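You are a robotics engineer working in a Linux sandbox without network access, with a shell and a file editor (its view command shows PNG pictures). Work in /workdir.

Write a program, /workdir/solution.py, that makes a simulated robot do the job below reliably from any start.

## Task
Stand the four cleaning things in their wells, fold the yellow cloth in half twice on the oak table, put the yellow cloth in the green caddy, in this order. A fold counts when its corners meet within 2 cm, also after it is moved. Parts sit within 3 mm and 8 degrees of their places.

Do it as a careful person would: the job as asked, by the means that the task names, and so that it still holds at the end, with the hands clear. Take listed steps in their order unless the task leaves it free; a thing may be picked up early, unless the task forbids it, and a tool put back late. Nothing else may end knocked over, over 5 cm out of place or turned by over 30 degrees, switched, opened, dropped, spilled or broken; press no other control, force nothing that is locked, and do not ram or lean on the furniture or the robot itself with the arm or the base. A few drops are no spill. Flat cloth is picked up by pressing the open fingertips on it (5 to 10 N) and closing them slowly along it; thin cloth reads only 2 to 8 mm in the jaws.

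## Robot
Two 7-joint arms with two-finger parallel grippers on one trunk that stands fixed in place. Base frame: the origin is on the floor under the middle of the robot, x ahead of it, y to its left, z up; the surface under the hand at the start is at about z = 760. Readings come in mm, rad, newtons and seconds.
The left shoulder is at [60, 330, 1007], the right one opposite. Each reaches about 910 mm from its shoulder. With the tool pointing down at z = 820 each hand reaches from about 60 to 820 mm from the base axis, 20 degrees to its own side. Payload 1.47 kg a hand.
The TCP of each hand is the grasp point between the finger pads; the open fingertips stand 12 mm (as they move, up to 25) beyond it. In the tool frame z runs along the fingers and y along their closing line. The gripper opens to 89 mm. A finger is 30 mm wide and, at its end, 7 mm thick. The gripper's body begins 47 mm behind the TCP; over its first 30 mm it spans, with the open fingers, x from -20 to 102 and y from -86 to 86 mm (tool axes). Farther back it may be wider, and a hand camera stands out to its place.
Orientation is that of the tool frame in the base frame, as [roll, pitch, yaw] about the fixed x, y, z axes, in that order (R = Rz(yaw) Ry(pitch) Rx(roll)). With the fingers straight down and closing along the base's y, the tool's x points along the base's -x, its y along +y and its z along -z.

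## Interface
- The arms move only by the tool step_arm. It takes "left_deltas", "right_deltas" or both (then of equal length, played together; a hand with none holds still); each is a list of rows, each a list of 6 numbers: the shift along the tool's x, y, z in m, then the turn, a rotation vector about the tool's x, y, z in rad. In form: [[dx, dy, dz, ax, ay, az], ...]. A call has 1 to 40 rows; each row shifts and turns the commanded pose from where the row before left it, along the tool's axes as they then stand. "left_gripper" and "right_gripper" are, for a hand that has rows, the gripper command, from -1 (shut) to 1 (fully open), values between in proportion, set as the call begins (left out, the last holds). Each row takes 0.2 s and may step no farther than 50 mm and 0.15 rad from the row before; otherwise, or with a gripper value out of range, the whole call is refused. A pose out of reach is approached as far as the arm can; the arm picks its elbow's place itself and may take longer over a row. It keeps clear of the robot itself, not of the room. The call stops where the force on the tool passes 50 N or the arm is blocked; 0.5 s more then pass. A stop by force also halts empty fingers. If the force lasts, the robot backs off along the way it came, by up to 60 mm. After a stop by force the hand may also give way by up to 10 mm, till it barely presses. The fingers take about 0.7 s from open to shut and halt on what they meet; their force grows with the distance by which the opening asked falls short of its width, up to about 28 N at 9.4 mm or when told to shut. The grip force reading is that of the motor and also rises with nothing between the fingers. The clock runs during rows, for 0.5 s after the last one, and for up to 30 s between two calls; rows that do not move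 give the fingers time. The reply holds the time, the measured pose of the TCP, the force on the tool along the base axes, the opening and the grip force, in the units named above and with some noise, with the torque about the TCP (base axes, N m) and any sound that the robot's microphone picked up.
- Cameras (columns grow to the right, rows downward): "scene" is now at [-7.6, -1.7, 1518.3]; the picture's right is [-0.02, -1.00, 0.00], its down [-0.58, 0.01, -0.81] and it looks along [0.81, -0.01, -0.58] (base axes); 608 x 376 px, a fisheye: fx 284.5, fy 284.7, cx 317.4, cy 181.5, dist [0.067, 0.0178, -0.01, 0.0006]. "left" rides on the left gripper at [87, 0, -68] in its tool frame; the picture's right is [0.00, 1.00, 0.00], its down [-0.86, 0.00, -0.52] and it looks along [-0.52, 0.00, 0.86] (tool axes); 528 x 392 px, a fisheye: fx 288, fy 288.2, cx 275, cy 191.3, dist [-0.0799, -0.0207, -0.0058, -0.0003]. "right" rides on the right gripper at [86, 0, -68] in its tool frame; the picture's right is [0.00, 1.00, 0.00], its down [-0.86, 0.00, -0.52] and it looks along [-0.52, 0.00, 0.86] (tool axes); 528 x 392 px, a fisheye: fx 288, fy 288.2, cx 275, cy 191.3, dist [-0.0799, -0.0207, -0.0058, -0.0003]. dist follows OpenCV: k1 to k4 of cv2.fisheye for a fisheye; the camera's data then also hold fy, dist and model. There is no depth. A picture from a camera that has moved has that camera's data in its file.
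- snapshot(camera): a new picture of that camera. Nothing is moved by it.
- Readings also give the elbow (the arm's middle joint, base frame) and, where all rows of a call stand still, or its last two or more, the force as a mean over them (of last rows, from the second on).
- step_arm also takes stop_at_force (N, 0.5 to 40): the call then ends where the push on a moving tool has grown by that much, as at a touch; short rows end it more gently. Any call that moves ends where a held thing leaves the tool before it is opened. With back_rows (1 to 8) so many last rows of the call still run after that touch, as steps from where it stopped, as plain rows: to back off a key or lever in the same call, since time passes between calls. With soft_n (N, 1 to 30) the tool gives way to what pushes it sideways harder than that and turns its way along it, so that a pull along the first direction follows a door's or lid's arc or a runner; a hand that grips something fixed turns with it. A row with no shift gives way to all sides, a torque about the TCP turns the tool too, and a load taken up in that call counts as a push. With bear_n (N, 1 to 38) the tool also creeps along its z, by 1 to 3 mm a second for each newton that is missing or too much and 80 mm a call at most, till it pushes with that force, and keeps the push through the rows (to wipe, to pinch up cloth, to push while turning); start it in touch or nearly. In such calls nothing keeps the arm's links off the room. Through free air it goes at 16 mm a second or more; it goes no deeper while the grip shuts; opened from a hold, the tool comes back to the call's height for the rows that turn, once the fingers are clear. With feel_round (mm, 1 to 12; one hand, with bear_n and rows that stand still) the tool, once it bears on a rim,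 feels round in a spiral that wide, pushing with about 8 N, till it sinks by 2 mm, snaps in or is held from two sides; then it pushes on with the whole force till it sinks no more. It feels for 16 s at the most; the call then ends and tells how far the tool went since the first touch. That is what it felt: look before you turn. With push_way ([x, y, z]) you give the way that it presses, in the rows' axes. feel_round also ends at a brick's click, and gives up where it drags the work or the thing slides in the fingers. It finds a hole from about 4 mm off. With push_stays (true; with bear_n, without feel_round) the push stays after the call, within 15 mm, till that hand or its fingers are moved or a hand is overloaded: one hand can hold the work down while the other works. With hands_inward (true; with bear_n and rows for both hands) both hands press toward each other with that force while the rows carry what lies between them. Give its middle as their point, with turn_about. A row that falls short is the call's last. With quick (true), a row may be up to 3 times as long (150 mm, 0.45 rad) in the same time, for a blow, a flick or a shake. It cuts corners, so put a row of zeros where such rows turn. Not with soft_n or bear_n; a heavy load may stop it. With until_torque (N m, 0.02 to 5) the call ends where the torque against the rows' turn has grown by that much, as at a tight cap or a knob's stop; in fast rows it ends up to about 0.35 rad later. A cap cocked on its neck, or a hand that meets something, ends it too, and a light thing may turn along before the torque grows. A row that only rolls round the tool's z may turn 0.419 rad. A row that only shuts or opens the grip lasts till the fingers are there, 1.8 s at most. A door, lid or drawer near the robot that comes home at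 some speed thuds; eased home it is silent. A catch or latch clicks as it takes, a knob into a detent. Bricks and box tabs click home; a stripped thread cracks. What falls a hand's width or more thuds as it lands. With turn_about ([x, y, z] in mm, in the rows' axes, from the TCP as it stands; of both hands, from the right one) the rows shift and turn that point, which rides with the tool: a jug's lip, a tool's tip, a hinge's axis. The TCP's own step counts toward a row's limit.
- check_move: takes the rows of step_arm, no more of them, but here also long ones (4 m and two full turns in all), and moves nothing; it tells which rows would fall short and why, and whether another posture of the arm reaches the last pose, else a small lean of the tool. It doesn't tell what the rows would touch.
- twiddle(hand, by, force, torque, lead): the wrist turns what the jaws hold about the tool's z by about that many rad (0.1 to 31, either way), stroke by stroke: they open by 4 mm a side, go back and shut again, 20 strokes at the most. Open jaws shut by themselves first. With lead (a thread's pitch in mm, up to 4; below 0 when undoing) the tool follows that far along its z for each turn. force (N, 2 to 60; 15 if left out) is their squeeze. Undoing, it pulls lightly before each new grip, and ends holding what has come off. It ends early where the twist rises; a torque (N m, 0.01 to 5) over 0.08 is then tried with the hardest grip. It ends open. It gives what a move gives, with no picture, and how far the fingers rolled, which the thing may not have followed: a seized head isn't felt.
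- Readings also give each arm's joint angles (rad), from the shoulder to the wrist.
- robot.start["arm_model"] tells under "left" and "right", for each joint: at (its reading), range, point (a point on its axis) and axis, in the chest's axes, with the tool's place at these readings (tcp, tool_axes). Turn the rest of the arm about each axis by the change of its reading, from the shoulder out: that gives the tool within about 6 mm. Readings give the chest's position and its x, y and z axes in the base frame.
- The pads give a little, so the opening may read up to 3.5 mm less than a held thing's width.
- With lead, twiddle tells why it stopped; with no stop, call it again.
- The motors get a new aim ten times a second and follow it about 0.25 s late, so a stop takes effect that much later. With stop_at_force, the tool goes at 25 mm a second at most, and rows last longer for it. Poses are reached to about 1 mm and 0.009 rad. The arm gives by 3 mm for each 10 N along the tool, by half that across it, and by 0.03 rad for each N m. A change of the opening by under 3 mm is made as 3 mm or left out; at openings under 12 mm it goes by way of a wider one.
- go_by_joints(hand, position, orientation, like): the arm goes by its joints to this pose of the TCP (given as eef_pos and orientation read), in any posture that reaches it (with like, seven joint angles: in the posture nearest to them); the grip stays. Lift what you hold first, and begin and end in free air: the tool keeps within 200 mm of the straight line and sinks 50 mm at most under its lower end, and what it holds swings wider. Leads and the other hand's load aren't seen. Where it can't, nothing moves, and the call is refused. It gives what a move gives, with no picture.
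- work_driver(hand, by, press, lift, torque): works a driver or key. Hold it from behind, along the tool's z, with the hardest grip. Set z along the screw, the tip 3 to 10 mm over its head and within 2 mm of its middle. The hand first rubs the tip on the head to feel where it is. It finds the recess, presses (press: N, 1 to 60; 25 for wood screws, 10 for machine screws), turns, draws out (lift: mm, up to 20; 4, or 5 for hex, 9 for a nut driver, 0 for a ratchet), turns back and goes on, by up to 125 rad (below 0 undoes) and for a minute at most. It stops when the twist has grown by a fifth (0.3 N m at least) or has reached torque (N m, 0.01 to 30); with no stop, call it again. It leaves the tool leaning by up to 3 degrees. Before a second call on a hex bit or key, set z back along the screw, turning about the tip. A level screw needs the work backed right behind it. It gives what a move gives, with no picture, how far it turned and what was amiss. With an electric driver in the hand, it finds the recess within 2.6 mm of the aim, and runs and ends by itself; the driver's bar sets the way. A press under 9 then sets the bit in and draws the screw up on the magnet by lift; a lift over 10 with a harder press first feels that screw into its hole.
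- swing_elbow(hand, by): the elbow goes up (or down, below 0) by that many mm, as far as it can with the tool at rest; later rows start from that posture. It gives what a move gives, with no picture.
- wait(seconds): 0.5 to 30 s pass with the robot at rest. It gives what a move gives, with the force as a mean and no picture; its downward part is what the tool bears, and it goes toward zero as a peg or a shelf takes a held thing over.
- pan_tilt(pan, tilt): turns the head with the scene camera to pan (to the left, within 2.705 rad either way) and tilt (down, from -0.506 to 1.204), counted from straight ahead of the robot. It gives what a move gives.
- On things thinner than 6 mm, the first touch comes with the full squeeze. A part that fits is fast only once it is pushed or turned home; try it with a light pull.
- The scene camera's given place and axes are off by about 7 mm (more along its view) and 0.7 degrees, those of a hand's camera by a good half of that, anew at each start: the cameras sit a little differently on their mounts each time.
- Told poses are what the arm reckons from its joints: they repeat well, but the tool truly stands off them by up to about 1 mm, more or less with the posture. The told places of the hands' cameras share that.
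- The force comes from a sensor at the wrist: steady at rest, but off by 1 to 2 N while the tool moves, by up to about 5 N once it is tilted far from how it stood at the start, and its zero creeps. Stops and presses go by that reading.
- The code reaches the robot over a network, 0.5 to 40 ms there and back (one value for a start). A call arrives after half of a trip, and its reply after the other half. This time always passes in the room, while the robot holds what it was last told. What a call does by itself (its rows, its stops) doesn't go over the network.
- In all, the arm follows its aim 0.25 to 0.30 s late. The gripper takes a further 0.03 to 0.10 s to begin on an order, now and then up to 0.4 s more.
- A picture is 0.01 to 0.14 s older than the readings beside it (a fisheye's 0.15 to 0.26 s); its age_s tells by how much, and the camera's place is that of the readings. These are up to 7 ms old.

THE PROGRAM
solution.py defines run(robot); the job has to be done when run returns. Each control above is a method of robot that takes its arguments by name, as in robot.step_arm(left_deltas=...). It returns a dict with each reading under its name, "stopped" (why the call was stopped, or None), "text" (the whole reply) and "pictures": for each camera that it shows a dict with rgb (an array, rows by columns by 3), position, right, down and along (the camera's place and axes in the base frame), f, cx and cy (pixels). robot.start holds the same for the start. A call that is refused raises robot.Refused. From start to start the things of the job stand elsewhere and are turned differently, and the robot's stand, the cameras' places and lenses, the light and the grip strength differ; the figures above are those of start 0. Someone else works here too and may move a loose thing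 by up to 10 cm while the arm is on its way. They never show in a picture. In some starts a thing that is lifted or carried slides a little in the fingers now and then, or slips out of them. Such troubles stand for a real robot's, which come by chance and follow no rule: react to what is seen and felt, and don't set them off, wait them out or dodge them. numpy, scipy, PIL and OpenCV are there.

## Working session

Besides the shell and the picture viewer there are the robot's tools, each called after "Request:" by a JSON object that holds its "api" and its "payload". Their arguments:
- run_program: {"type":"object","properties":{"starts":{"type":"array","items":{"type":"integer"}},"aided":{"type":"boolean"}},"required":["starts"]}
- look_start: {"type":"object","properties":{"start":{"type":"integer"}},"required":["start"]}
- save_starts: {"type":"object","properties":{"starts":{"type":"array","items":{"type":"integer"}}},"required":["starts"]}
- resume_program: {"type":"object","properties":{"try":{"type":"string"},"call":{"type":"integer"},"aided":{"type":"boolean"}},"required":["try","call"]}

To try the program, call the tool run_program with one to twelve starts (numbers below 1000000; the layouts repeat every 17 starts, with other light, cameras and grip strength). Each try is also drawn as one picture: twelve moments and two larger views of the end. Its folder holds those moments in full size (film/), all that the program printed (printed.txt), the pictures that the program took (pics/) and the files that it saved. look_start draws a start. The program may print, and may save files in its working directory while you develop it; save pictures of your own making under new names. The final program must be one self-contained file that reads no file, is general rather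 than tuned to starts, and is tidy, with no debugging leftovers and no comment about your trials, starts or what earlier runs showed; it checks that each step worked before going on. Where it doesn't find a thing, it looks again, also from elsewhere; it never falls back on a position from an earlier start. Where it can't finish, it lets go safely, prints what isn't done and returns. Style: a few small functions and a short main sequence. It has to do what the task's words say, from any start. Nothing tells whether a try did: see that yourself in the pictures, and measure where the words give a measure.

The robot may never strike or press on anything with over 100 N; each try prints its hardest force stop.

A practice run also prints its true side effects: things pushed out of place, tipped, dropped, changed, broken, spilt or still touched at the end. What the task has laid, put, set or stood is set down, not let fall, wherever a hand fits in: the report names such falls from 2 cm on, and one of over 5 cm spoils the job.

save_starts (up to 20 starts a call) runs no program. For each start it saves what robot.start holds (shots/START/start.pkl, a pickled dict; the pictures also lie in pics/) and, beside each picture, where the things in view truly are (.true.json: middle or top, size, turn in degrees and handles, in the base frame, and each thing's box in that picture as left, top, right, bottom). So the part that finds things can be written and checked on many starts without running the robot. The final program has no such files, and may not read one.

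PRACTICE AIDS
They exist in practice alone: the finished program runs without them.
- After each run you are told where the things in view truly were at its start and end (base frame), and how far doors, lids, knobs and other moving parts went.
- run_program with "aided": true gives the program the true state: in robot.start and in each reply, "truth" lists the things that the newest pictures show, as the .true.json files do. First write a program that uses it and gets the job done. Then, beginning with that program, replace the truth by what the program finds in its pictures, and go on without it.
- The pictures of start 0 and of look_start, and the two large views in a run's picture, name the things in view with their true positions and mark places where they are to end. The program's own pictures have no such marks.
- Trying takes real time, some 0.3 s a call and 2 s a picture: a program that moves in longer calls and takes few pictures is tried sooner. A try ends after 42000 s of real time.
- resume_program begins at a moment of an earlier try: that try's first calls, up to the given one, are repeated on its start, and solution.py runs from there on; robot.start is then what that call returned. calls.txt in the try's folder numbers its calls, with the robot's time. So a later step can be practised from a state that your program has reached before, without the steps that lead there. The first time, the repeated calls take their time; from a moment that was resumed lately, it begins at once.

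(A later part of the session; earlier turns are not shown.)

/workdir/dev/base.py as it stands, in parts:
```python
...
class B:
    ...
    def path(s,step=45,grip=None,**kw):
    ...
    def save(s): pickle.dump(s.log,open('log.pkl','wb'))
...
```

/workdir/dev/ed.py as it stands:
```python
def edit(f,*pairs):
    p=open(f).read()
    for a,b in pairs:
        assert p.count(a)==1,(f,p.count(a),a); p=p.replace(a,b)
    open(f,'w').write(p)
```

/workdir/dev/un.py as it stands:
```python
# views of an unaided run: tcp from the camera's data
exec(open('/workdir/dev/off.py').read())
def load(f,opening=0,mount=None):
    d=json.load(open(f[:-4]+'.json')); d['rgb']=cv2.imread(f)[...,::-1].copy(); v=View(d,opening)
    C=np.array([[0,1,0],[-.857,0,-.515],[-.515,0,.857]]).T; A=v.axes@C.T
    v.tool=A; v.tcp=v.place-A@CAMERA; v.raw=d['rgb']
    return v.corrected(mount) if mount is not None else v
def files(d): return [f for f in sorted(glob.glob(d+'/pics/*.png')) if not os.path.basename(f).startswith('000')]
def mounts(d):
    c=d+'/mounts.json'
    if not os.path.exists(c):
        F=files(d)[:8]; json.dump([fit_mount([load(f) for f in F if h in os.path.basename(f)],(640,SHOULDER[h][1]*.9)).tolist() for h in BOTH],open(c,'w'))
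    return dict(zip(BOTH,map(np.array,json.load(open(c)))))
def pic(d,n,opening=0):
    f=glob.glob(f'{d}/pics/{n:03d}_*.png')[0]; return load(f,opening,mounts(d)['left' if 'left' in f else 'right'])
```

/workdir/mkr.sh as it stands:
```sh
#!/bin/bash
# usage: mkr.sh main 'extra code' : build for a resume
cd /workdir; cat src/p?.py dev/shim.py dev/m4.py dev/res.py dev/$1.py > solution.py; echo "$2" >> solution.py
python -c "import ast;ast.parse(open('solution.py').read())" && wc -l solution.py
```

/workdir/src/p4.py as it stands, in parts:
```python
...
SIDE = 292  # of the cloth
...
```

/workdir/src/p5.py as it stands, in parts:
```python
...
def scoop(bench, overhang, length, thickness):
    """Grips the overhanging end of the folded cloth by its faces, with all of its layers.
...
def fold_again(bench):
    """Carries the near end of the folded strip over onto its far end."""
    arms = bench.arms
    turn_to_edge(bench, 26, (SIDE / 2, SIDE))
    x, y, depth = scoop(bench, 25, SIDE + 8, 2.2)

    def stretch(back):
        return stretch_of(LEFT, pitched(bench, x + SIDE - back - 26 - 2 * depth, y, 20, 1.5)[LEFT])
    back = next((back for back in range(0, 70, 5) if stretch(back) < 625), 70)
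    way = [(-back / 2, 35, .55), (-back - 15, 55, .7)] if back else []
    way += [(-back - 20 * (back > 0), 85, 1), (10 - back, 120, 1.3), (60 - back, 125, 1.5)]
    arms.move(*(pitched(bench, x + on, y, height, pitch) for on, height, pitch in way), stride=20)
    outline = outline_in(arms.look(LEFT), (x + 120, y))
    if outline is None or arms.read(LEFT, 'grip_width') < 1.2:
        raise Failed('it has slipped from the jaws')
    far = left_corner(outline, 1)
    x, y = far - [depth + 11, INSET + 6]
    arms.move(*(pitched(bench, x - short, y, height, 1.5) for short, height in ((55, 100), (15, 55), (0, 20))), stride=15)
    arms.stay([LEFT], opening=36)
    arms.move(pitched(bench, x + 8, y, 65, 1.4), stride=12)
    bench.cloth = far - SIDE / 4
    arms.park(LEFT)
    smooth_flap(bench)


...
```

```bash
cd /workdir; cat src/p1.py
```

```text
"""Stand the cleaning things in their wells, fold the cloth twice and lay it in the caddy.

Lengths are in mm and angles in rad, in the robot's base frame. A hand pose is the vector
(x, y, z, yaw, lean x, lean y); at yaw 0 the hand's camera is on the side toward the robot.
"""
import contextlib
import copy
import itertools
from collections import namedtuple

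import cv2
import numpy as np
from numpy import pi
from numpy.linalg import norm
from scipy.optimize import least_squares
from scipy.spatial.transform import Rotation

LEFT, RIGHT = BOTH = ('left', 'right')
SHOULDER = {LEFT: np.array([60., 330, 1007]), RIGHT: np.array([60., -330, 1007])}
CAMERA = np.array([87., 0, -68])     # in the tool's axes
TIP = 24.5                           # the shut fingertips, beyond the TCP
TABLE, TRAY, RIM = 760., 764., 786.  # heights of the table, the caddy's floor and its rim
WELL_ROW = -94.4                     # along the caddy, from its middle

# grip: height of the grip; well: place across the caddy; profile: (height, radius);
# marks: (height, colours seen there), the first one on the top.
Item = namedtuple('Item', 'name grip well profile marks')
ITEMS = (
    Item('lens brush', 53, -77.2, ((0, 8.8), (1, 9), (40, 8.8), (60, 7), (72, 9.8), (80, 10.5), (87, 8.3), (90, 4.5)),
         ((88, 'dark'), (76, 'dark'), (40, 'red'), (25, 'red'), (10, 'red'))),
    Item('swab tube', 62, -36.4, ((0, 11.8), (1, 12), (74, 12), (75, 12.5), (86, 12.5), (88, 11.5)),
         ((88, 'orange'), (82, 'orange'), (68, 'white'), (40, 'white orange'), (7, 'white'))),
    Item('alcohol bottle', 56, 11.6, ((0, 13.7), (3, 15), (60, 15), (70, 9.5), (89, 9.5), (90, 9.2)),
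         ((90, 'white'), (83, 'white'), (55, 'teal brown'), (30, 'teal brown'), (6, 'brown'))),
    Item('screen spray', 78, 66.4, ((0, 17.3), (2, 18), (84, 18), (92, 9.5), (114, 9.5), (116, 8.5)),
         ((116, 'blue'), (106, 'blue'), (76, 'white'), (40, 'white blue'), (7, 'white'))),
)


class Failed(Exception):
    """A step did not work."""


# ---------------------------------------------------------------- geometry

def unit(v):
    return np.asarray(v, float) / norm(v)


def angle(v):
    return np.arctan2(v[1], v[0])


def heading(a):
    return np.stack([np.cos(a), np.sin(a)], -1)


def turned(v, a):
    return np.asarray(v, float) @ np.array([heading(a), heading(a + pi / 2)])


def wrap(a, low=-pi, period=2 * pi):
    return (a - low) % period + low


def at_height(xy, z):
    xy = np.asarray(xy, float)
    return np.concatenate([xy, (0 * xy[..., 0] + z)[..., None]], -1)


def grid(centre, half, step=1.):
    """The points of a square, indexed by x and y."""
    s = np.arange(-half, half + step / 2, step)
    return np.stack(np.meshgrid(centre[0] + s, centre[1] + s, indexing='ij'), -1)


def peak(score):
    return np.unravel_index(score.argmax(), score.shape)


# ---------------------------------------------------------------- seeing

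def colour_masks(rgb):
    """Sorts pixels by their channels' ratios and by their brightness against the table's."""
    r, g, b = cv2.split(cv2.GaussianBlur(rgb, (0, 0), .8) + 2)
    wood = (g < .58 * r) & (b < .36 * g)
    light = np.maximum(r, b) / (np.median(r[wood]) if wood.any() else 90)
    g, b = g / r, b / g
    return dict(
        wood=wood, red=(g < np.where(b > .6, .45, .3)) & (b > .3), orange=(g > .35) & (g < .7) & (b > .2) & (light > .65),
        brown=(g < np.where(b < .6, 1.1, .62)) & (light < .64),
        white=(g > .57) & (g < 1.15) & (b > .62) & (b < 1.25) & (light > .5),
        dark=(g > .55) & (g < 1.2) & (b > .6) & (light < .62) & (light > .06),
        blue=(g > .9) & (b > 1.25), teal=(g > 1.05) & (b > .8) & (b < 1.3),
        green=(g > 1.2) & (b < .9), yellow=(g > .64) & (g < 1.1) & (b < np.where(light > .62, .55, .42)))


class View:
    """A picture of a hand's camera with that camera's place."""

    def __init__(self, picture, opening):
        self.rgb = picture['rgb'].astype(np.float32)
        self.place = np.array(picture['position'], float)
        u, _, v = np.linalg.svd(np.column_stack([picture[k] for k in ('right', 'down', 'along')]))
        self.axes = u @ v
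        self.focal = np.array([picture['f'], picture['fy']])
        self.centre = np.array([picture['cx'], picture['cy']])
        self.angles = np.linspace(0, 1.05, 500)
        self.radii = self.angles * np.polyval([*picture['dist'][::-1], 1], self.angles ** 2)
        rows, columns = np.indices(self.rgb.shape[:2])
        below, aside = rows - self.centre[1] - 28, abs(columns - self.centre[0])
        fingers = (aside < 16 + 1.3 * opening + .6 * below) & ((aside > 1.1 * opening - 8) | (below > 70))
        self.clear = np.uint8(~((below > 0) & fingers | (below > 105)))
        self.masks = colour_masks(self.rgb)
        smooth = cv2.GaussianBlur(self.rgb, (0, 0), .6) + 4
        self.tone = np.dstack([smooth / smooth.sum(2, keepdims=True), .2 * np.log(smooth.sum(2))])

    def hide(self, points):
        """Leaves out what lies behind these points."""
        cv2.fillConvexPoly(self.clear, cv2.convexHull(np.int32(self.pixels(points).clip(-2000, 2000))), 0)

    def corrected(self, mount):
        """The view with the camera shifted and turned on its mount."""
        view = copy.copy(self)
        view.place = self.place + self.axes @ mount[:3]
        view.axes = self.axes @ Rotation.from_rotvec(mount[3:] / 300).as_matrix()
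        return view

    def pixels(self, points):
        v = (points - self.place) @ self.axes
        r = np.hypot(v[..., 0], v[..., 1]) + 1e-9
        bent = np.interp(np.arctan2(r, v[..., 2]), self.angles, self.radii, right=9)
        return v[..., :2] * (bent / r)[..., None] * self.focal + self.centre

    def on_table(self, pixels):
        w = (pixels - self.centre) / self.focal
        r = norm(w, axis=-1, keepdims=True) + 1e-9
        a = np.interp(r, self.radii, self.angles)
        ray = np.concatenate([w * np.sin(a) / r, np.cos(a)], -1) @ self.axes.T
        return self.place[:2] + ray[..., :2] * (TABLE - self.place[2]) / ray[..., 2:]

    def sample(self, image, points):
        """The values of an image of this view at a two-dimensional array of points."""
        return cv2.remap(np.float32(image), np.float32(self.pixels(points)), None, cv2.INTER_LINEAR)

    def colour(self, names):
        """The mask of the unhidden pixels that have one of the named colours."""
        return np.any([self.masks[name] for name in names.split()], 0) * self.clear

    def map(self, names, xy, z):
        """Where, of a grid of places at one height, the named colours are seen."""
        return self.sample(self.colour(names), at_height(xy, z))


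def grain_matches(a, b, centre, half=200):
    """Pairs of pixels at which two views show the same grain of the table."""
    xy = grid(centre, half)
    bare = a.map('wood', xy, TABLE) * b.map('wood', xy, TABLE)
    grain = [v.sample(v.rgb[..., :2].sum(2), at_height(xy, TABLE)) for v in (a, b)]
    grain = [cv2.GaussianBlur(g, (0, 0), 1) / (cv2.GaussianBlur(g, (0, 0), 8) + 5) for g in grain]
    pairs = []
    for i, j in itertools.product(range(40, 2 * half - 40, 24), repeat=2):
        patch = np.s_[i - 24:i + 25, j - 24:j + 25]
        if bare[patch].mean() > .93:
            score = cv2.matchTemplate(grain[1][i - 40:i + 41, j - 40:j + 41], grain[0][patch], cv2.TM_CCOEFF_NORMED)
            if score.max() > .7:
                pairs.append([a.pixels(at_height(xy[i, j], TABLE)),
                              b.pixels(at_height(xy[i, j] + peak(score) - 16, TABLE))])
    return np.reshape(pairs, (-1, 2, 2))


def fit_mount(views, centre):
    """The error of a camera's mount that makes its views agree on the table's grain."""
    matches = [(a, b, grain_matches(a, b, centre)) for a, b in itertools.combinations(views, 2)]

    def misfit(mount):
        apart = [a.corrected(mount).on_table(m[:, 0]) - b.corrected(mount).on_table(m[:, 1]) for a, b, m in matches]
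        return np.concatenate([np.concatenate(apart).ravel(), mount / 4])
    return least_squares(misfit, np.zeros(6), loss='soft_l1', f_scale=.7).x


def edge_strength(view, points, normals, weights, shifts):
    """For each shift of an outline, how strongly the picture changes across it."""
    points = points + at_height(shifts.reshape(-1, 1, 2), 0)
    inner, outer = (view.sample(view.rgb, points + at_height(side * normals, 0)) for side in (-.7, .7))
    change = np.sqrt(norm((inner - outer) * [.6, .8, 1.4], axis=2) + 4)
    return (change @ weights).reshape(shifts.shape[:-1])


def silhouette(view, item, foot):
    """Points and outward normals of the outline that an upright item shows to a view."""
    height, radius = np.transpose(item.profile)
    z = np.unique(np.r_[np.arange(0, height[-1], 2.), height])
    r, z = np.interp(z, height, radius), z + foot[2]
    scale = (view.place[2] - foot[2]) / (view.place[2] - z)
    middles, radii = (foot - view.place)[:2] * scale[:, None], r * scale
    around = heading(np.linspace(0, 2 * pi, 72, endpoint=False))
    rings = middles[:, None] + radii[:, None, None] * around
    ring, k = np.nonzero((norm(rings[:, :, None] - middles, axis=3) > radii - .02).all(2))
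    return at_height(foot[:2] + r[ring, None] * around[k], z[ring]), around[k]


def radius_of(item, height):
    return np.interp(height, *np.transpose(item.profile))


def width_of(item):
    return 2 * item.profile[1][1]


def likeness(view, item, xy, base):
    """For a grid of places, how well a view shows the item's colours there, set off from both sides."""
    toward = view.place[:2] - xy
    toward /= norm(toward, axis=2, keepdims=True) + 1e-9
    aside, marks = turned(toward, pi / 2), []
    for k, (z, names) in enumerate(item.marks):
        r = radius_of(item, z)
        front = xy + (k > 0) * r * toward
        on, *beside = (view.sample(view.tone, at_height(front + side * max(r + 7, 15) * aside, base + z))
                       for side in (0, 1, -1))
        contrast = norm(beside - on, axis=3).min(0)
        mark = view.map(names, front, base + z) * (contrast / .14).clip(0, 1)
        marks.append(.6 * mark + .4 * cv2.dilate(mark, None))
    ground = np.maximum(*(view.map('wood orange', xy + side * aside, base) for side in (26, -26)))
    return cv2.GaussianBlur(marks[0] ** .5 * np.mean(marks[1:], 0) ** 1.5 * (1 + np.maximum(ground, base > TABLE)) / 2, (0, 0), 1)


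def fit_item(views, item, foot, up_to=120, half=8):
    """The foot of an upright item, refined on its outline up to a height."""
    for shifts in (grid((0, 0), half, .8), grid((0, 0), 1.2, .1)):
        outlines = [silhouette(view, item, foot) for view in views]
        strength = sum(edge_strength(view, points, normals, points[:, 2] < foot[2] + up_to, shifts)
                       for view, (points, normals) in zip(views, outlines))
        foot = foot + at_height(shifts[peak(strength)], 0)
    return foot


def find_item(views, item, centre, half, caddy):
    """The foot of an item that stands on the table or on the caddy within a square, or None."""
    xy = grid(centre, half, 2)
    base = caddy.floor(xy)
    scores = [likeness(view, item, xy, base) for view in views]
    best = peak(np.sum(np.power(scores, 3), 0))
    seen = [view for view, score in zip(views, scores) if score[best] > .42]
    return fit_item(seen, item, at_height(xy[best], base[best])) if seen else None


def colour_bands(view, item, tcp, heights):
    """How the colour changes along the held item, for each of the heights at which it may be gripped."""
    z = item.profile[-1][0] - np.arange(4, 62)
    front = at_height(tcp[:2] + np.outer(radius_of(item, z), unit((view.place - tcp)[:2])), tcp[2] + z)
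    return np.diff(view.sample(cv2.blur(view.tone, (15, 3)), front - np.outer(heights, [0, 0, 1])[:, None]), axis=1)


def grip_height(view, item, tcp, bands):
    """The height at which the item is held, by how far these bands have slid; None if it is no longer held straight."""
    slides = np.arange(-4, 42, .5)
    now = colour_bands(view, item, tcp, item.grip + slides)
    match = (bands * now).sum((1, 2))
    best = (match * np.where(slides < 3, 1.35, 1)).argmax()
    return item.grip + slides[best] if slides[best] < 5 or match[best] > .55 * norm(bands) * norm(now[best]) else None


def lying_parts(item, way):
    """Weights, on a grid around a lying item's grip, for its shape against its surroundings, its cap and its body."""
    length = item.profile[-1][0]
    z, aside = np.moveaxis(turned(grid((0, 0), 90, 2), -way) + [item.grip, 0], -1, 0)
    out = np.maximum(abs(aside) - radius_of(item, z), abs(z - length / 2) - length / 2)
    inside, around, cap, body = (np.float32(part / part.sum()) for part in (
        out < 0, (out > 1) & (out < 8), (out < -2) & (z > length - 14), (out < -2) & (z < 55)))
    return inside - around, cap, body


def find_fallen(views, item, centre, half, caddy):
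    """Where within a square an item lies on its side, by its grip, and which way its top points; or None."""
    def share(masks, points):
        seen = sum(view.sample(view.clear, points) for view in views)
        return sum(view.sample(mask * view.clear, points) for view, mask in zip(views, masks)) / np.maximum(seen, 1)
    things = [~(m['yellow'] | m['green'] & ~m['teal'] | m['wood'] & ~m['orange']) for m in (view.masks for view in views)]
    dark, cap, body = ([view.colour(names) for view in views] for names in ('dark', item.marks[0][1], item.marks[3][1]))
    xy, ways, scores = grid(centre, half + 90, 2), np.arange(0, 2 * pi, .08), 0
    for base in (TRAY, RIM - 4):
        points = at_height(xy, base + width_of(item) / 2)
        images = share(things, points) - share(dark, points) * caddy.on_foam(xy), share(cap, points), share(body, points)
        fits = np.array([[cv2.matchTemplate(*pair, cv2.TM_CCORR) for pair in zip(images, lying_parts(item, way))] for way in ways])
        scores = np.maximum(scores, fits[:, 0] * (fits[:, 1] / .8).clip(0, 1) * (fits[:, 2] + .5).clip(0, 1))
    k, i, j = peak(scores)
    return (grid(centre, half, 2)[i, j], ways[k]) if scores[k, i, j] > .46 else None


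class Caddy(namedtuple('Caddy', 'middle yaw')):
    """The caddy's place; its yaw points from the wells to the tray."""

    def point(self, along, across=0.):
        return self.middle + turned(np.stack(np.broadcast_arrays(along, across), -1), self.yaw)

    def well(self, item):
        return self.point(WELL_ROW, item.well)

    def covers(self, xy):
        return (abs(turned(xy - self.middle, -self.yaw)) < [126, 96]).all(-1)

    def on_foam(self, xy):
        return self.covers(xy) & ((xy - self.middle) @ heading(self.yaw) < -66)

    def floor(self, xy):
        """The height of what a thing rests on at these places."""
        return np.select([self.on_foam(xy), self.covers(xy)], [RIM, TRAY], TABLE)

    def walls(self):
        s = np.linspace(-1, 1, 40)
        return np.concatenate([self.point(u, 94 * s) for u in (-124, -66, 124)] + [self.point(124 * s, v) for v in (-94, 94)])

    def outline(self):
        """Points and outward normals of the wells' mouths and of the foam around them."""
        around, s = heading(np.linspace(0, 2 * pi, 48, endpoint=False)), np.linspace(-.85, .85, 24)
        points = [self.well(item) + (width_of(item) / 2 + .5) * around for item in ITEMS]
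        normals = [around] * len(ITEMS)
        for side in (-1, 1):
            points += [self.point(WELL_ROW + 28.4 * side, 92 * s), self.point(WELL_ROW + 28 * s, 92.4 * side)]
            normals += [heading(self.yaw + a + 0 * s) for a in (0, pi / 2)]
        return at_height(np.concatenate(points), RIM), np.concatenate(normals)


def fit_caddy(views, caddy, half):
    """The caddy's place, refined on the edges that the views show."""
    for half, step in ((half, 1), (1.6, .2)):
        shifts, points = grid((0, 0), half, step), caddy.outline()[0]
        seen = [view.sample(cv2.erode(view.clear, np.ones((9, 9))), points[None])[0] for view in views]
        turns = [Caddy(caddy.point(WELL_ROW) - WELL_ROW * heading(yaw), yaw)
                 for yaw in caddy.yaw + np.arange(-4, 5) * step / 90]
        strength = np.array([sum(edge_strength(view, *c.outline(), weights, shifts)
                                 for view, weights in zip(views, seen)) for c in turns])
        k, i, j = peak(strength)
        caddy = Caddy(turns[k].middle + shifts[i, j], turns[k].yaw)
    return caddy


def find_caddy(views, centre, half, yaws=np.arange(0, 2 * pi, .05)):
    """The caddy with its middle within a square, or None. A part of it may be hidden."""
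    xy, local = grid(centre, half + 172, 4), grid((0, 0), 172, 4)
    green, dark, yellow = (np.mean([v.map(c, xy, RIM) for v in views], 0) for c in ('green', 'dark', 'yellow'))
    foreign = np.mean([v.sample(v.clear, at_height(xy, RIM)) for v in views], 0) - green - dark - yellow
    scores = []
    for yaw in yaws:
        inside, foam = Caddy(0, yaw).covers(local), Caddy(0, yaw).on_foam(local)
        parts = ((green, 2. * (inside & ~foam) - 1), (dark, .5 * foam), (foreign, -1. * inside))
        scores.append(sum(cv2.matchTemplate(seen, np.float32(part), cv2.TM_CCORR) for seen, part in parts))
    k, i, j = peak(np.array(scores))
    if scores[k][i, j] < 400:
        return None
    return fit_caddy(views, Caddy(grid(centre, half, 4)[i, j], yaws[k]), 11)
```

```bash
cd /workdir; sed -n 195,260p runs/105_start222/calls.txt | cut -c1-150; python3 dev/mkres2.py 105_start222:205; sed -n 296,330p runs/105_start218/calls.txt | cut -c1-150; cat dev/m4.py dev/shim.py
```

```text
195 278.0 s go_by_joints
196 281.2 s step_arm
197 282.2 s wait
198 282.2 s snapshot
199 284.4 s step_arm
200 285.9 s step_arm
201 290.3 s step_arm
202 291.3 s step_arm
203 294.5 s step_arm
204 295.5 s wait
205 295.5 s snapshot
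206 298.2 s step_arm
207 301.3 s go_by_joints
208 302.8 s step_arm
209 306.6 s step_arm
210 307.8 s step_arm
211 308.9 s step_arm
212 310.1 s step_arm
213 315.0 s step_arm
214 317.4 s step_arm
215 318.9 s go_by_joints
216 322.5 s step_arm
217 324.1 s step_arm
218 325.2 s step_arm
219 326.2 s step_arm
220 328.0 s step_arm
221 331.1 s step_arm
222 332.1 s wait
223 332.1 s snapshot
224 335.7 s step_arm
225 337.3 s step_arm
226 338.3 s step_arm
227 339.2 s step_arm
228 342.6 s step_arm
229 343.6 s wait
230 343.6 s snapshot
231 347.0 s step_arm
232 347.8 s go_by_joints
233 349.4 s step_arm
234 353.2 s step_arm
235 354.3 s step_arm
236 355.5 s step_arm
237 356.7 s step_arm
238 361.6 s step_arm
239 363.1 s step_arm
240 363.9 s go_by_joints
241 367.5 s step_arm
242 369.1 s step_arm
243 370.2 s step_arm
244 371.2 s step_arm
245 372.3 s step_arm
246 376.2 s step_arm
247 377.2 s wait
248 377.3 s snapshot
249 381.1 s step_arm
250 382.6 s step_arm
251 383.8 s step_arm
252 384.8 s step_arm
253 385.9 s step_arm
254 389.0 s step_arm
255 390.0 s wait
256 390.0 s snapshot
257 392.6 s step_arm
258 393.7 s go_by_joints
259 396.1 s step_arm
260 400.6 s step_arm
295.5 {'name': '105_start222:205', 'mounts': [[0.92, 0.7, 6.07, 1.8, 1.34, -1.05], [0.47, 1.15, 4.28, -1.43, 0.03, 2.71]], 'lane': -220.67119277208334, 'edge': 433.5, 'caddy': ([559.4, 137.4], 1.2911111111111113), 'cloth': [557.4, -157.6]} 237_right.png
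296 460.8 s step_arm
297 464.5 s step_arm
298 466.3 s step_arm
299 469.5 s step_arm
300 470.5 s wait
301 470.5 s snapshot
302 473.7 s step_arm
303 475.9 s go_by_joints
304 477.8 s step_arm
305 481.8 s step_arm
306 482.7 s step_arm
307 483.8 s step_arm
308 486.6 s step_arm
309 487.9 s step_arm
310 489.0 s wait
311 489.0 s snapshot
312 492.5 s step_arm
313 497.3 s step_arm
314 498.7 s step_arm
315 501.9 s step_arm
316 505.0 s step_arm
317 506.0 s wait
318 506.1 s snapshot
319 510.0 s step_arm
320 513.9 s step_arm
321 515.5 s step_arm
322 517.2 s step_arm
323 520.4 s step_arm
324 521.4 s wait
325 521.4 s snapshot
_CLOTH=('overlook','fetch_heap','take_corner','pinch','spread','fold_once','square_up','scoop','fold_again','put_in_caddy','draw_taut','slide','pinch_middles','smooth_flap','flatten','check_tray')
_watch('fit_mount','pick_item','insert_item','in_well','stand_items','fetch_heap','is_pleated','pinch','pinch_middles','spread','fold_once','square_up','scoop','fold_again','put_in_caddy','draw_taut','slide','cloth_lane','check_fold','let_go','has_flap','smooth_flap','flatten','check_tray')
STEPS=tuple((n,globals().get(f.__name__,f)) for n,f in STEPS)
if globals().get('_NOITEMS'): STEPS=STEPS[:1]+STEPS[2:]
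_r0=_r
def _r(x):
    if isinstance(x,np.ndarray) and x.size>12: return '.'
    if isinstance(x,np.bool_): return bool(x)
    return _r0(x)
_tr=_truth
def _truth(n,a):
    t=_tr('overlook',a) if n=='put_in_caddy' else _tr(n,a)
    return t+(['w',_S['s']['left_grip_width'],_S['s']['right_grip_width']] if n in('pinch','scoop','draw_taut') else [])
_p=pinch
def pinch(arms,places,*w):
    o0=np.array(_T['yellow cloth']['own_corners'])[:,:2]
    r=_p(arms,places,*w)
    if len(places)==2:
        o=np.array(_T['yellow cloth']['own_corners'])[:,:2]; L=[]
        for h,i in((LEFT,0),(RIGHT,1)):
            q=arms.pose(h); e=heading(q[3]+pi/2); e*=np.sign(e[0]); L+=[(tips_of(q)[:2]-o[i])@e]
        log('   legs',L,'aim',[(tips_of(places[h])[:2]-o0[i])@-heading(places[h][3]+pi/2) for i,h in enumerate(BOTH)],'act',[(tips_of(arms.pose(h))[:2]-o0[i])@-heading(places[h][3]+pi/2) for i,h in enumerate(BOTH)])
    return r
_st=Arms.stay
def _stay(self,hands,count=1,**o):
    r=_st(self,hands,count,**o)
    if o=={'opening':0}: log('   shut',self.read(LEFT,'grip_width'),self.read(LEFT,'gripper_force'))
    return r
Arms.stay=_stay
_fc=Bench.follow_caddy
def _follow(self,*a):
    r=_fc(self,*a); t=_T.get('green caddy')
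    if t and (r or self.view is not None): log('   follow',r,self.caddy.middle-t['centre'][:2],wrap(self.caddy.yaw-np.radians(t['yaw'])))
    return r
Bench.follow_caddy=_follow
_run=run
def _body(robot):
    _run(robot); log('FINAL',*_tr('overlook',[]),_tr('caddy',[]))
def run(robot): _main(robot,_body)
_mv2=Arms.move
def _move2(self,*g,**o):
    r=_mv2(self,*g,**o)
    if any(f.name=='lay_in_tray' for f in traceback.extract_stack()):
        log('   lay',_T['green caddy']['centre'][:2],_T['green caddy']['yaw'],self.read(LEFT,'contact_force'))
        if o.get('stride')==18: self.look(LEFT)
    return r
Arms.move=_move2


# ======== development shim
import time, traceback, json, pickle, warnings
warnings.simplefilter('ignore')
_LOG = open('log.txt', 'w'); _T = {}; _S = {'calls': 0, 'pics': [], 't0': time.time(), 'stack': []}
def _r(x):
    if isinstance(x, (np.ndarray, float, np.floating)): return np.round(x, 2 if np.max(np.abs(x), initial=0) < 10 else 1).tolist()
    if isinstance(x, Item): return x.name
    if isinstance(x, (tuple, list)): return [_r(y) for y in x]
    if isinstance(x, dict): return {_r(k): _r(v) for k, v in x.items()}
    return x if isinstance(x, (str, int, bool, type(None))) else '.'
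def log(*a): print(*[_r(x) for x in a], file=_LOG, flush=True)
class _Spy:
    def __init__(s, r): s.r = r; s.start = r.start; s.Refused = r.Refused; s.note(r.start)
    def note(s, rep):
        for x in rep.get('truth') or []: _T[x['name'] + ('T' if 'top' in x else '')] = x
        if 'left_eef_pos' in rep: _S['s'] = rep
    def __getattr__(s, n):
        def f(**k):
            rep = getattr(s.r, n)(**k); s.note(rep); _S['calls'] += 1
            if n == 'snapshot':
                _S['pics'].append(dict(call=_S['calls'], cam=k['camera'], where=[f.name for f in traceback.extract_stack()[:-1] if 'solution' in f.filename and f.name not in ('g', 'run', 'look')],
                    state={a: b for a, b in _S['s'].items() if a.startswith(('left_', 'right_'))}, truth={a: b for a, b in _T.items() if a in _KEEP}))
                json.dump(_S['pics'], open('pics.json', 'w'))
            elif rep.get('stopped') or 'feel_round' in k:
                log('   ! call', _S['calls'], [a for a in k if not a.endswith(('deltas', 'gripper'))], (rep.get("stopped") or "")[:110].replace("the force on the tool changed by as much as was asked; the commanded pose now li","touch"), *_hands([h for h in BOTH if h + '_deltas' in k]), rep['text'][:260] if 'feel_round' in k else '')
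            return rep
        return f
_KEEP = [i.name for i in ITEMS] + ['green caddy', 'yellow cloth']
def _hands(hs=BOTH):
    s = _S['s']; return [f"{h[0]}{np.round(s[h+'_eef_pos'],1).tolist()} F{s[h+'_contact_force']} w{s[h+'_grip_width']}" for h in hs]
def _truth(name, a):
    it = [x for x in a if isinstance(x, Item)]
    if it and it[0].name in _T:
        t = _T[it[0].name]; return ['T', t['centre'], t.get('tilt')]
    if 'caddy' in name and 'green caddy' in _T: return ['T', _T['green caddy']['centre'][:2], round(np.radians(_T['green caddy']['yaw']) % (2 * pi), 3)]
    c = _T.get('yellow cloth')
    if c and name in _CLOTH:
        o = np.array(c['own_corners']); return ['T', o.astype(int).tolist(), 'gaps', [round(float(norm(o[i] - o[j]))) for i, j in ((0, 3), (1, 2), (0, 1), (2, 3))], 'max', round(float(norm(o[:, None] - o, axis=2).max())), c['lies_open']]
    return []
_CLOTH = ()
def _watch(*names):
    for name in names:
        def make(f, name):
            def g(*a, **k):
                try: r = f(*a, **k)
                except Exception as e:
                    log('XX', name, repr(e)[:160], 'line', [t.lineno for t in traceback.extract_tb(e.__traceback__) if t.name != 'g'], *_hands(), *_truth(name, a), 'c', _S['calls']); raise
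                log(name, *[x for x in a if isinstance(x, (Item, str))], '->', r, *_truth(name, a), 'c', _S['calls'], 't', _S['s']['t']); return r
            return g
        if name in globals(): globals()[name] = make(globals()[name], name)
def _main(robot, body):
    try: body(_Spy(robot))
    except Exception: log('EXC', [l.strip() for l in traceback.format_exc().splitlines() if 'line' in l or l[0] != ' '][-4:])
    log('END t', _S['s']['t'], 'wall', round(time.time() - _S['t0']))
_mv=Arms.move
def _move(self,*g,**o):
    try: return _mv(self,*g,**o)
    except Failed as e:
        if 'reach' in str(e):
            log('   SHORT',g[-1],{h:self.pose(h) for h in g[-1]},[self.state[h+'_joint angles'] for h in g[-1]],self.state['text'][:200])
            st=self.step; self.step=lambda rows,**k:log('   CHECK',self.robot.check_move(**{h+'_deltas':rows[h].tolist() for h in rows})['text'][:900])
            self.attempt(g[-1]); self.step=st
        raise
Arms.move=_move
```

```bash
cd /workdir; ./mkr.sh r16a '_SPLIT=()'
```

```text
1536 solution.py
```

Request:
{"api": "resume_program", "payload": {"try": "105_start222", "call": 205, "aided": true}}

```text
start 222: the program ran to its end; ended at 418 s after 70 calls; force stops 0; side effects: none; picture: runs/106_start222/film.png
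truly, at the start (base frame, mm): green caddy middle [561.0, 137.0, 773.0], turned 74.0 degrees; screen spray middle [745.0, 388.0, 818.0], turned -130.0 degrees; alcohol bottle middle [471.0, 366.0, 805.0], turned 39.0 degrees; swab tube middle [521.0, 478.0, 804.0], turned 45.0 degrees; lens brush middle [592.0, 329.0, 805.0], turned -108.0 degrees; yellow cloth middle [640.0, -189.0, 777.0], its own corners [[630.0, -119.0, 775.0], [603.0, -195.0, 761.0], [634.0, -328.0, 761.0], [720.0, -107.0, 761.0]], 31% lying open; green caddy top [569.0, 165.0, 764.0], turned 74.0 degrees; fan tester switch middle [755.0, 58.0, 788.0], turned to -9.0 degrees (shut -9.0, open 9.0); fan tester middle [791.0, 50.0, 776.0], turned -90.0 degrees
truly, at the end (base frame, mm): green caddy middle [561.0, 137.0, 773.0], turned 74.0 degrees; screen spray middle [471.0, 64.0, 822.0], turned -163.0 degrees; alcohol bottle middle [523.0, 50.0, 809.0], turned 11.0 degrees; swab tube middle [570.0, 36.0, 808.0], turned 7.0 degrees; lens brush middle [609.0, 24.0, 809.0], turned -128.0 degrees; yellow cloth middle [531.0, -154.0, 765.0], its own corners [[600.0, -91.0, 767.0], [595.0, -88.0, 761.0], [601.0, -82.0, 762.0], [601.0, -87.0, 764.0]], 24% lying open; oak table top [970.0, -320.0, 760.0], turned -90.0 degrees; green caddy top [569.0, 165.0, 764.0], turned 74.0 degrees; fan tester switch middle [755.0, 58.0, 788.0], turned to -9.0 degrees (shut -9.0, open 9.0); mains connector middle [765.0, 173.0, 767.0], turned 0.0 degrees; fan tester middle [791.0, 50.0, 776.0], turned -90.0 degrees; fan tester battery middle [832.0, 50.0, 771.0], turned -90.0 degrees; current dial middle [877.0, 123.0, 825.0], turned to -0.0 degrees (shut 0.0, open 240.0)
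truly, parts that move: fan tester switch turns from -9 (shut) to 9 (open) degrees: -9 at the start, -9 to -9 on the way, -9 at the end; current dial turns from 0 (shut) to 240 (open) degrees: -0 at the start, -0 to -0 on the way, -0 at the end; quiet fan rotor turns from 0 (shut) to 360 (open) degrees: 0 at the start, 0 to 0 on the way, 0 at the end; load switch turns from -9 (shut) to 9 (open) degrees: -9 at the start, -9 to -9 on the way, -9 at the end
```

```bash
cd /workdir; cat runs/106_start222/log.txt | cut -c1-260
```

```text
fit_mount -> [0.92, 0.7, 6.07, 1.8, 1.34, -1.05]
fit_mount -> [0.47, 1.15, 4.28, -1.43, 0.03, 2.71]
cloth_lane -> -220.7
  @ start tips [470, 130, 976] w 25.2 0/3 rel tips [[-63, -223, -220], [-60, -220, -214]]
square_up -> [406.4, -88.6] T [[407, -93, 756], [699, -100, 761], [706, -93, 761], [410, -90, 762]] gaps [7, 10, 292, 296] max 299 0.48 c 3 t 297.2
  @ scoop tips [413, -81, 936] w 72.5 0/3 rel tips [[-6, -12, -180], [-3, -9, -174]]
  @ scoop tips [438, -141, 757] w 72.5 0/3 rel tips [[-31, 48, -1], [-28, 51, 5]]
  @ scoop tips [438, -140, 781] w 50.3 0/3 rel tips [[-32, 47, -19], [-28, 50, -17]]
   shut 2.2 27.6
  @ scoop tips [413, -81, 936] w 49.6 0/3 rel tips [[-5, -11, -179], [-2, -7, -174]]
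  @ park tips [469, 131, 975] w 49.6 0/3 rel tips [[-61, -223, -218], [-58, -219, -213]]
slide -> None T [[436, -91, 761], [727, -97, 761], [734, -91, 761], [440, -88, 762]] gaps [5, 9, 291, 294] max 298 0.46 c 17 t 327.1
slide -> None T [[406, -93, 752], [694, -93, 761], [701, -87, 761], [408, -89, 759]] gaps [8, 9, 288, 293] max 295 0.48 c 25 t 339.5
square_up -> [405.2, -87.2] T [[406, -93, 752], [694, -93, 761], [701, -87, 761], [408, -89, 759]] gaps [8, 9, 288, 293] max 295 0.48 c 28 t 343.9
  @ scoop tips [413, -80, 937] w 72.5 0/3 rel tips [[-7, -13, -185], [-5, -9, -178]]
  @ scoop tips [437, -138, 757] w 72.5 0/3 rel tips [[-31, 45, -5], [-29, 49, 2]]
  @ scoop tips [438, -139, 782] w 49.6 0/3 rel tips [[-35, 45, -20], [-31, 50, -19]]
   shut 2.2 27.7
  @ scoop tips [414, -79, 936] w 50.0 0/3 rel tips [[-9, -13, -183], [-7, -9, -177]]
  @ park tips [469, 131, 977] w 50.0 0/3 rel tips [[-64, -223, -224], [-62, -219, -218]]
slide -> None T [[433, -92, 761], [724, -93, 761], [730, -86, 761], [437, -88, 762]] gaps [6, 9, 291, 293] max 297 0.49 c 42 t 371.4
slide -> None T [[413, -91, 757], [703, -92, 761], [709, -85, 761], [416, -87, 762]] gaps [7, 9, 290, 293] max 296 0.49 c 50 t 384.7
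square_up -> [413.7, -86.5] T [[413, -91, 757], [703, -92, 761], [709, -85, 761], [416, -87, 762]] gaps [7, 9, 290, 293] max 296 0.49 c 53 t 388.9
  @ scoop tips [412, -79, 935] w 72.2 0/3 rel tips [[1, -12, -178], [4, -8, -173]]
  @ scoop tips [437, -138, 757] w 72.2 0/3 rel tips [[-24, 47, 0], [-21, 51, 5]]
  @ scoop tips [439, -138, 781] w 50.0 0/3 rel tips [[-27, 46, -20], [-23, 50, -19]]
   shut 3.0 27.5
scoop -> [438.0, -138.5, 24.3] T [[414, -98, 772], [703, -92, 761], [709, -85, 761], [418, -92, 772]] gaps [7, 9, 289, 291] max 295 0.48 w 3.0 0.0 c 59 t 400.5
  @ fold_again tips [438, -139, 885] w 3.0 0/3 rel tips [[-14, 43, 17], [-10, 49, 14]]
  @ fold_again tips [570, -138, 780] w 3.0 0/3 rel tips [[0, 46, 19], [7, 51, 15]]
  @ fold_again tips [577, -139, 825] w 35.5 0/3 rel tips [[23, 48, -58], [24, 52, -61]]
  @ park tips [472, 130, 975] w 35.5 0/3 rel tips [[128, -221, -208], [129, -217, -211]]
has_flap -> False c 70 t 417.8
smooth_flap -> None T [[600, -91, 767], [595, -88, 761], [601, -82, 762], [601, -87, 764]] gaps [5, 9, 8, 5] max 10 0.24 c 70 t 417.8
fold_again -> None T [[600, -91, 767], [595, -88, 761], [601, -82, 762], [601, -87, 764]] gaps [5, 9, 8, 5] max 10 0.24 c 70 t 417.8
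END t 417.8 wall 1059
```

```bash
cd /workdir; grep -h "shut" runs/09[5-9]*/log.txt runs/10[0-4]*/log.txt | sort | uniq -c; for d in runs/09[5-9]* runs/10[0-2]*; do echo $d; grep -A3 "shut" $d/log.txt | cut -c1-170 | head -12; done
```

```text
      1    shut 12.3 27.5
      1    shut 2.5 27.8
      1    shut 2.9 28.0
      1    shut 3.8 27.7
      2    shut 4.5 28.1
      1    shut 4.5 28.3
runs/095_start204
   shut 4.5 28.3
scoop -> [438.0, -122.1, 27.0] T [[430, -77, 786], [424, -80, 776], [418, -72, 778], [426, -77, 785]] gaps [4, 10, 12, 12] max 15 0.24 w 4.5 0.0 c 9 t 361.6
  @ step tips [443, -123, 821] w 4.5 c1 [428, -81, 822] 2/3/0 [[-6, 8, 4], [4, 2, 7], [9, 2, 8]] max 17
  @ step tips [474, -122, 890] w 4.5 c1 [464, -79, 899] 2/3/0 [[0, 9, 6], [5, 2, 3], [9, 1, 1]] max 13
runs/096_start204
   shut 4.5 28.1
scoop -> [438.0, -122.1, 25.0] T [[430, -78, 788], [423, -82, 772], [417, -73, 775], [426, -77, 785]] gaps [5, 11, 18, 14] max 19 0.24 w 4.5 0.0 c 9 t 360.7
  @ _body tips [493, -122, 960] w 4.5 c1 [485, -79, 971] 2/3/0 [[2, 9, 5], [6, 2, 1], [13, -1, 0]] max 16
   lay [557.0, 246.0] -88.0 [0.2, 0.3, -0.6]
runs/097_start204
runs/098_start202
runs/099_start202
   shut 3.8 27.7
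  @ scoop tips [413, -106, 935] w 50.0 c1 [426, -121, 761] 2/3/0 [[-6, 6, 1], [0, 3, 3], [1, 1, 7]] max 10
  @ park tips [471, 130, 976] w 50.0 c1 [426, -121, 761] 2/3/0 [[-6, 6, 1], [0, 3, 3], [1, 1, 7]] max 10
slide -> None T [[455, -119, 768], [454, -121, 761], [448, -114, 762], [454, -118, 764]] gaps [4, 9, 7, 7] max 10 0.24 c 18 t 378.9
--
   shut 4.5 28.1
scoop -> [437.0, -164.4, 29.4] T [[422, -120, 793], [418, -122, 782], [412, -116, 784], [421, -118, 788]] gaps [5, 9, 12, 10] max 14 0.23 w 4.5 0.0 c 37 t 410.9
  @ step tips [442, -165, 821] w 4.5 c1 [425, -122, 828] 2/3/0 [[-5, 5, 3], [4, 4, 5], [7, 2, 8]] max 13
  @ step tips [472, -164, 890] w 4.5 c1 [461, -122, 904] 2/3/0 [[-3, 7, 6], [6, 4, 3], [10, 1, 4]] max 14
runs/100_start201
   shut 2.5 27.8
scoop -> [384.8, -237.3, 27.0] T [[360, -203, 764], [639, -194, 761], [645, -187, 761], [364, -204, 769]] gaps [6, 9, 279, 282] max 285 0.47 w 2.5 0.0 c 14 t 636.2
  @ _body tips [385, -237, 804] w 2.5 0/3 rel tips [[-30, 34, -38], [-20, 29, -17]]
  @ _body tips [386, -237, 845] w 2.5 0/3 rel tips [[-34, 40, -82], [-23, 33, -7]]
runs/101_start201
   shut 12.3 27.5
scoop -> [384.8, -237.3, 29.0] T [[354, -199, 786], [640, -194, 761], [647, -188, 761], [363, -188, 790]] gaps [15, 9, 287, 285] max 294 0.47 w 12.3 0.0 c 14 t 637.2
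  @ _body tips [383, -237, 804] w 12.3 0/3 rel tips [[-28, 38, 7], [-20, 48, 10]]
  @ _body tips [385, -238, 845] w 12.3 0/3 rel tips [[-21, 40, 18], [-11, 50, 19]]
runs/102_start201
   shut 2.9 28.0
scoop -> [384.8, -237.2, 23.6] T [[367, -193, 783], [650, -192, 761], [657, -186, 761], [373, -186, 781]] gaps [9, 9, 284, 285] max 291 0.48 w 2.9 0.0 c 18 t 646.1
  @ fold_again tips [395, -237, 885] w 2.9 0/3 rel tips [[-4, 44, 17], [6, 50, 9]]
  @ fold_again tips [531, -240, 781] w 2.9 0/3 rel tips [[4, 44, 17], [11, 50, 10]]
```

```bash
cd /workdir; python3 - <<'E'
import sys; sys.path.insert(0,'dev')
from ed import edit
edit('src/p5.py',("scoop(bench, 25, SIDE + 8, 2.2)","scoop(bench, 25, SIDE + 8, 1.8)"))
E
./mkr.sh r16a '_SPLIT=()'
```

```text
1536 solution.py
```

Request:
{"api": "resume_program", "payload": {"try": "105_start222", "call": 205, "aided": true}}

```text
start 222: the program ran to its end; ended at 328 s after 20 calls; force stops 0; side effects: none; picture: runs/107_start222/film.png
truly, at the start (base frame, mm): green caddy middle [561.0, 137.0, 773.0], turned 74.0 degrees; screen spray middle [745.0, 388.0, 818.0], turned -130.0 degrees; alcohol bottle middle [471.0, 366.0, 805.0], turned 39.0 degrees; swab tube middle [521.0, 478.0, 804.0], turned 45.0 degrees; lens brush middle [592.0, 329.0, 805.0], turned -108.0 degrees; yellow cloth middle [640.0, -189.0, 777.0], its own corners [[630.0, -119.0, 775.0], [603.0, -195.0, 761.0], [634.0, -328.0, 761.0], [720.0, -107.0, 761.0]], 31% lying open; green caddy top [569.0, 165.0, 764.0], turned 74.0 degrees; fan tester switch middle [755.0, 58.0, 788.0], turned to -9.0 degrees (shut -9.0, open 9.0); fan tester middle [791.0, 50.0, 776.0], turned -90.0 degrees
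truly, at the end (base frame, mm): green caddy middle [561.0, 137.0, 773.0], turned 74.0 degrees; screen spray middle [471.0, 64.0, 822.0], turned -163.0 degrees; alcohol bottle middle [523.0, 50.0, 809.0], turned 11.0 degrees; swab tube middle [570.0, 36.0, 808.0], turned 7.0 degrees; lens brush middle [609.0, 24.0, 809.0], turned -128.0 degrees; yellow cloth middle [538.0, -156.0, 765.0], its own corners [[606.0, -92.0, 766.0], [603.0, -91.0, 761.0], [609.0, -85.0, 762.0], [606.0, -89.0, 764.0]], 25% lying open; oak table top [970.0, -320.0, 760.0], turned -90.0 degrees; green caddy top [569.0, 165.0, 764.0], turned 74.0 degrees; fan tester switch middle [755.0, 58.0, 788.0], turned to -9.0 degrees (shut -9.0, open 9.0); mains connector middle [765.0, 173.0, 767.0], turned 0.0 degrees; fan tester middle [791.0, 50.0, 776.0], turned -90.0 degrees; fan tester battery middle [832.0, 50.0, 771.0], turned -90.0 degrees; current dial middle [877.0, 123.0, 825.0], turned to -0.0 degrees (shut 0.0, open 240.0); load switch middle [879.0, 181.0, 818.0], turned to -9.0 degrees (shut -9.0, open 9.0)
truly, parts that move: fan tester switch turns from -9 (shut) to 9 (open) degrees: -9 at the start, -9 to -9 on the way, -9 at the end; current dial turns from 0 (shut) to 240 (open) degrees: -0 at the start, -0 to -0 on the way, -0 at the end; load switch turns from -9 (shut) to 9 (open) degrees: -9 at the start, -9 to -9 on the way, -9 at the end
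```

```bash
cd /workdir; cat runs/107_start222/log.txt | cut -c1-220; ls runs/107_start222/pics | tail -8; ls runs/100_start201/pics | tail -12; ls runs/094_start201/pics | tail -12; cat runs/094_start201/printed.txt
```

```text
fit_mount -> [0.92, 0.7, 6.07, 1.8, 1.34, -1.05]
fit_mount -> [0.47, 1.15, 4.28, -1.43, 0.03, 2.71]
cloth_lane -> -220.7
  @ start tips [470, 130, 976] w 25.2 0/3 rel tips [[-63, -223, -220], [-60, -220, -214]]
square_up -> [406.4, -89.6] T [[407, -93, 756], [699, -100, 761], [706, -93, 761], [410, -90, 762]] gaps [7, 10, 292, 296] max 299 0.48 c 3 t 297.2
  @ scoop tips [414, -82, 935] w 72.5 0/3 rel tips [[-7, -11, -179], [-4, -8, -173]]
  @ scoop tips [437, -142, 759] w 72.5 0/3 rel tips [[-30, 49, -3], [-27, 52, 3]]
  @ scoop tips [438, -141, 781] w 50.3 0/3 rel tips [[-32, 48, -19], [-28, 51, -17]]
   shut 2.2 27.6
scoop -> [438.0, -141.6, 31.6] T [[410, -100, 770], [699, -100, 761], [706, -93, 761], [413, -95, 772]] gaps [6, 10, 289, 293] max 296 0.46 w 2.2 0.0 c 9 t 310.5
  @ fold_again tips [453, -142, 885] w 2.2 0/3 rel tips [[-14, 45, 23], [-9, 51, 20]]
  @ fold_again tips [571, -141, 780] w 2.2 0/3 rel tips [[-3, 48, 24], [6, 52, 20]]
  @ fold_again tips [578, -141, 825] w 35.5 0/3 rel tips [[28, 49, -59], [28, 52, -61]]
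  @ park tips [470, 129, 974] w 35.5 0/3 rel tips [[136, -221, -208], [136, -218, -210]]
has_flap -> False c 20 t 328.5
smooth_flap -> None T [[606, -92, 766], [603, -91, 761], [609, -85, 762], [606, -89, 764]] gaps [4, 9, 6, 5] max 9 0.25 c 20 t 328.5
fold_again -> None T [[606, -92, 766], [603, -91, 761], [609, -85, 762], [606, -89, 764]] gaps [4, 9, 6, 5] max 9 0.25 c 20 t 328.5
END t 328.5 wall 99
239_right.json
239_right.png
242_right.json
242_right.png
252_left.json
252_left.png
260_right.json
260_right.png
419_left.json
419_left.png
422_left.json
422_left.png
425_left.json
425_left.png
428_left.json
428_left.png
431_left.json
431_left.png
434_left.json
434_left.png
399_right.json
399_right.png
406_right.json
406_right.png
417_left.json
417_left.png
425_right.json
425_right.png
440_right.json
440_right.png
454_right.json
454_right.png
Not done: putting the cloth in the caddy (the corners do not meet).
```

```bash
cd /workdir; python3 -c "
from PIL import Image
a=[Image.open(f).convert('RGB') for f in ('runs/107_start222/pics/252_left.png','runs/094_start201/pics/417_left.png')]
W=Image.new('RGB',(1056,392)); W.paste(a[0],(0,0)); W.paste(a[1],(528,0)); W.save('v/a.png')"
```

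```text
(no output)
```

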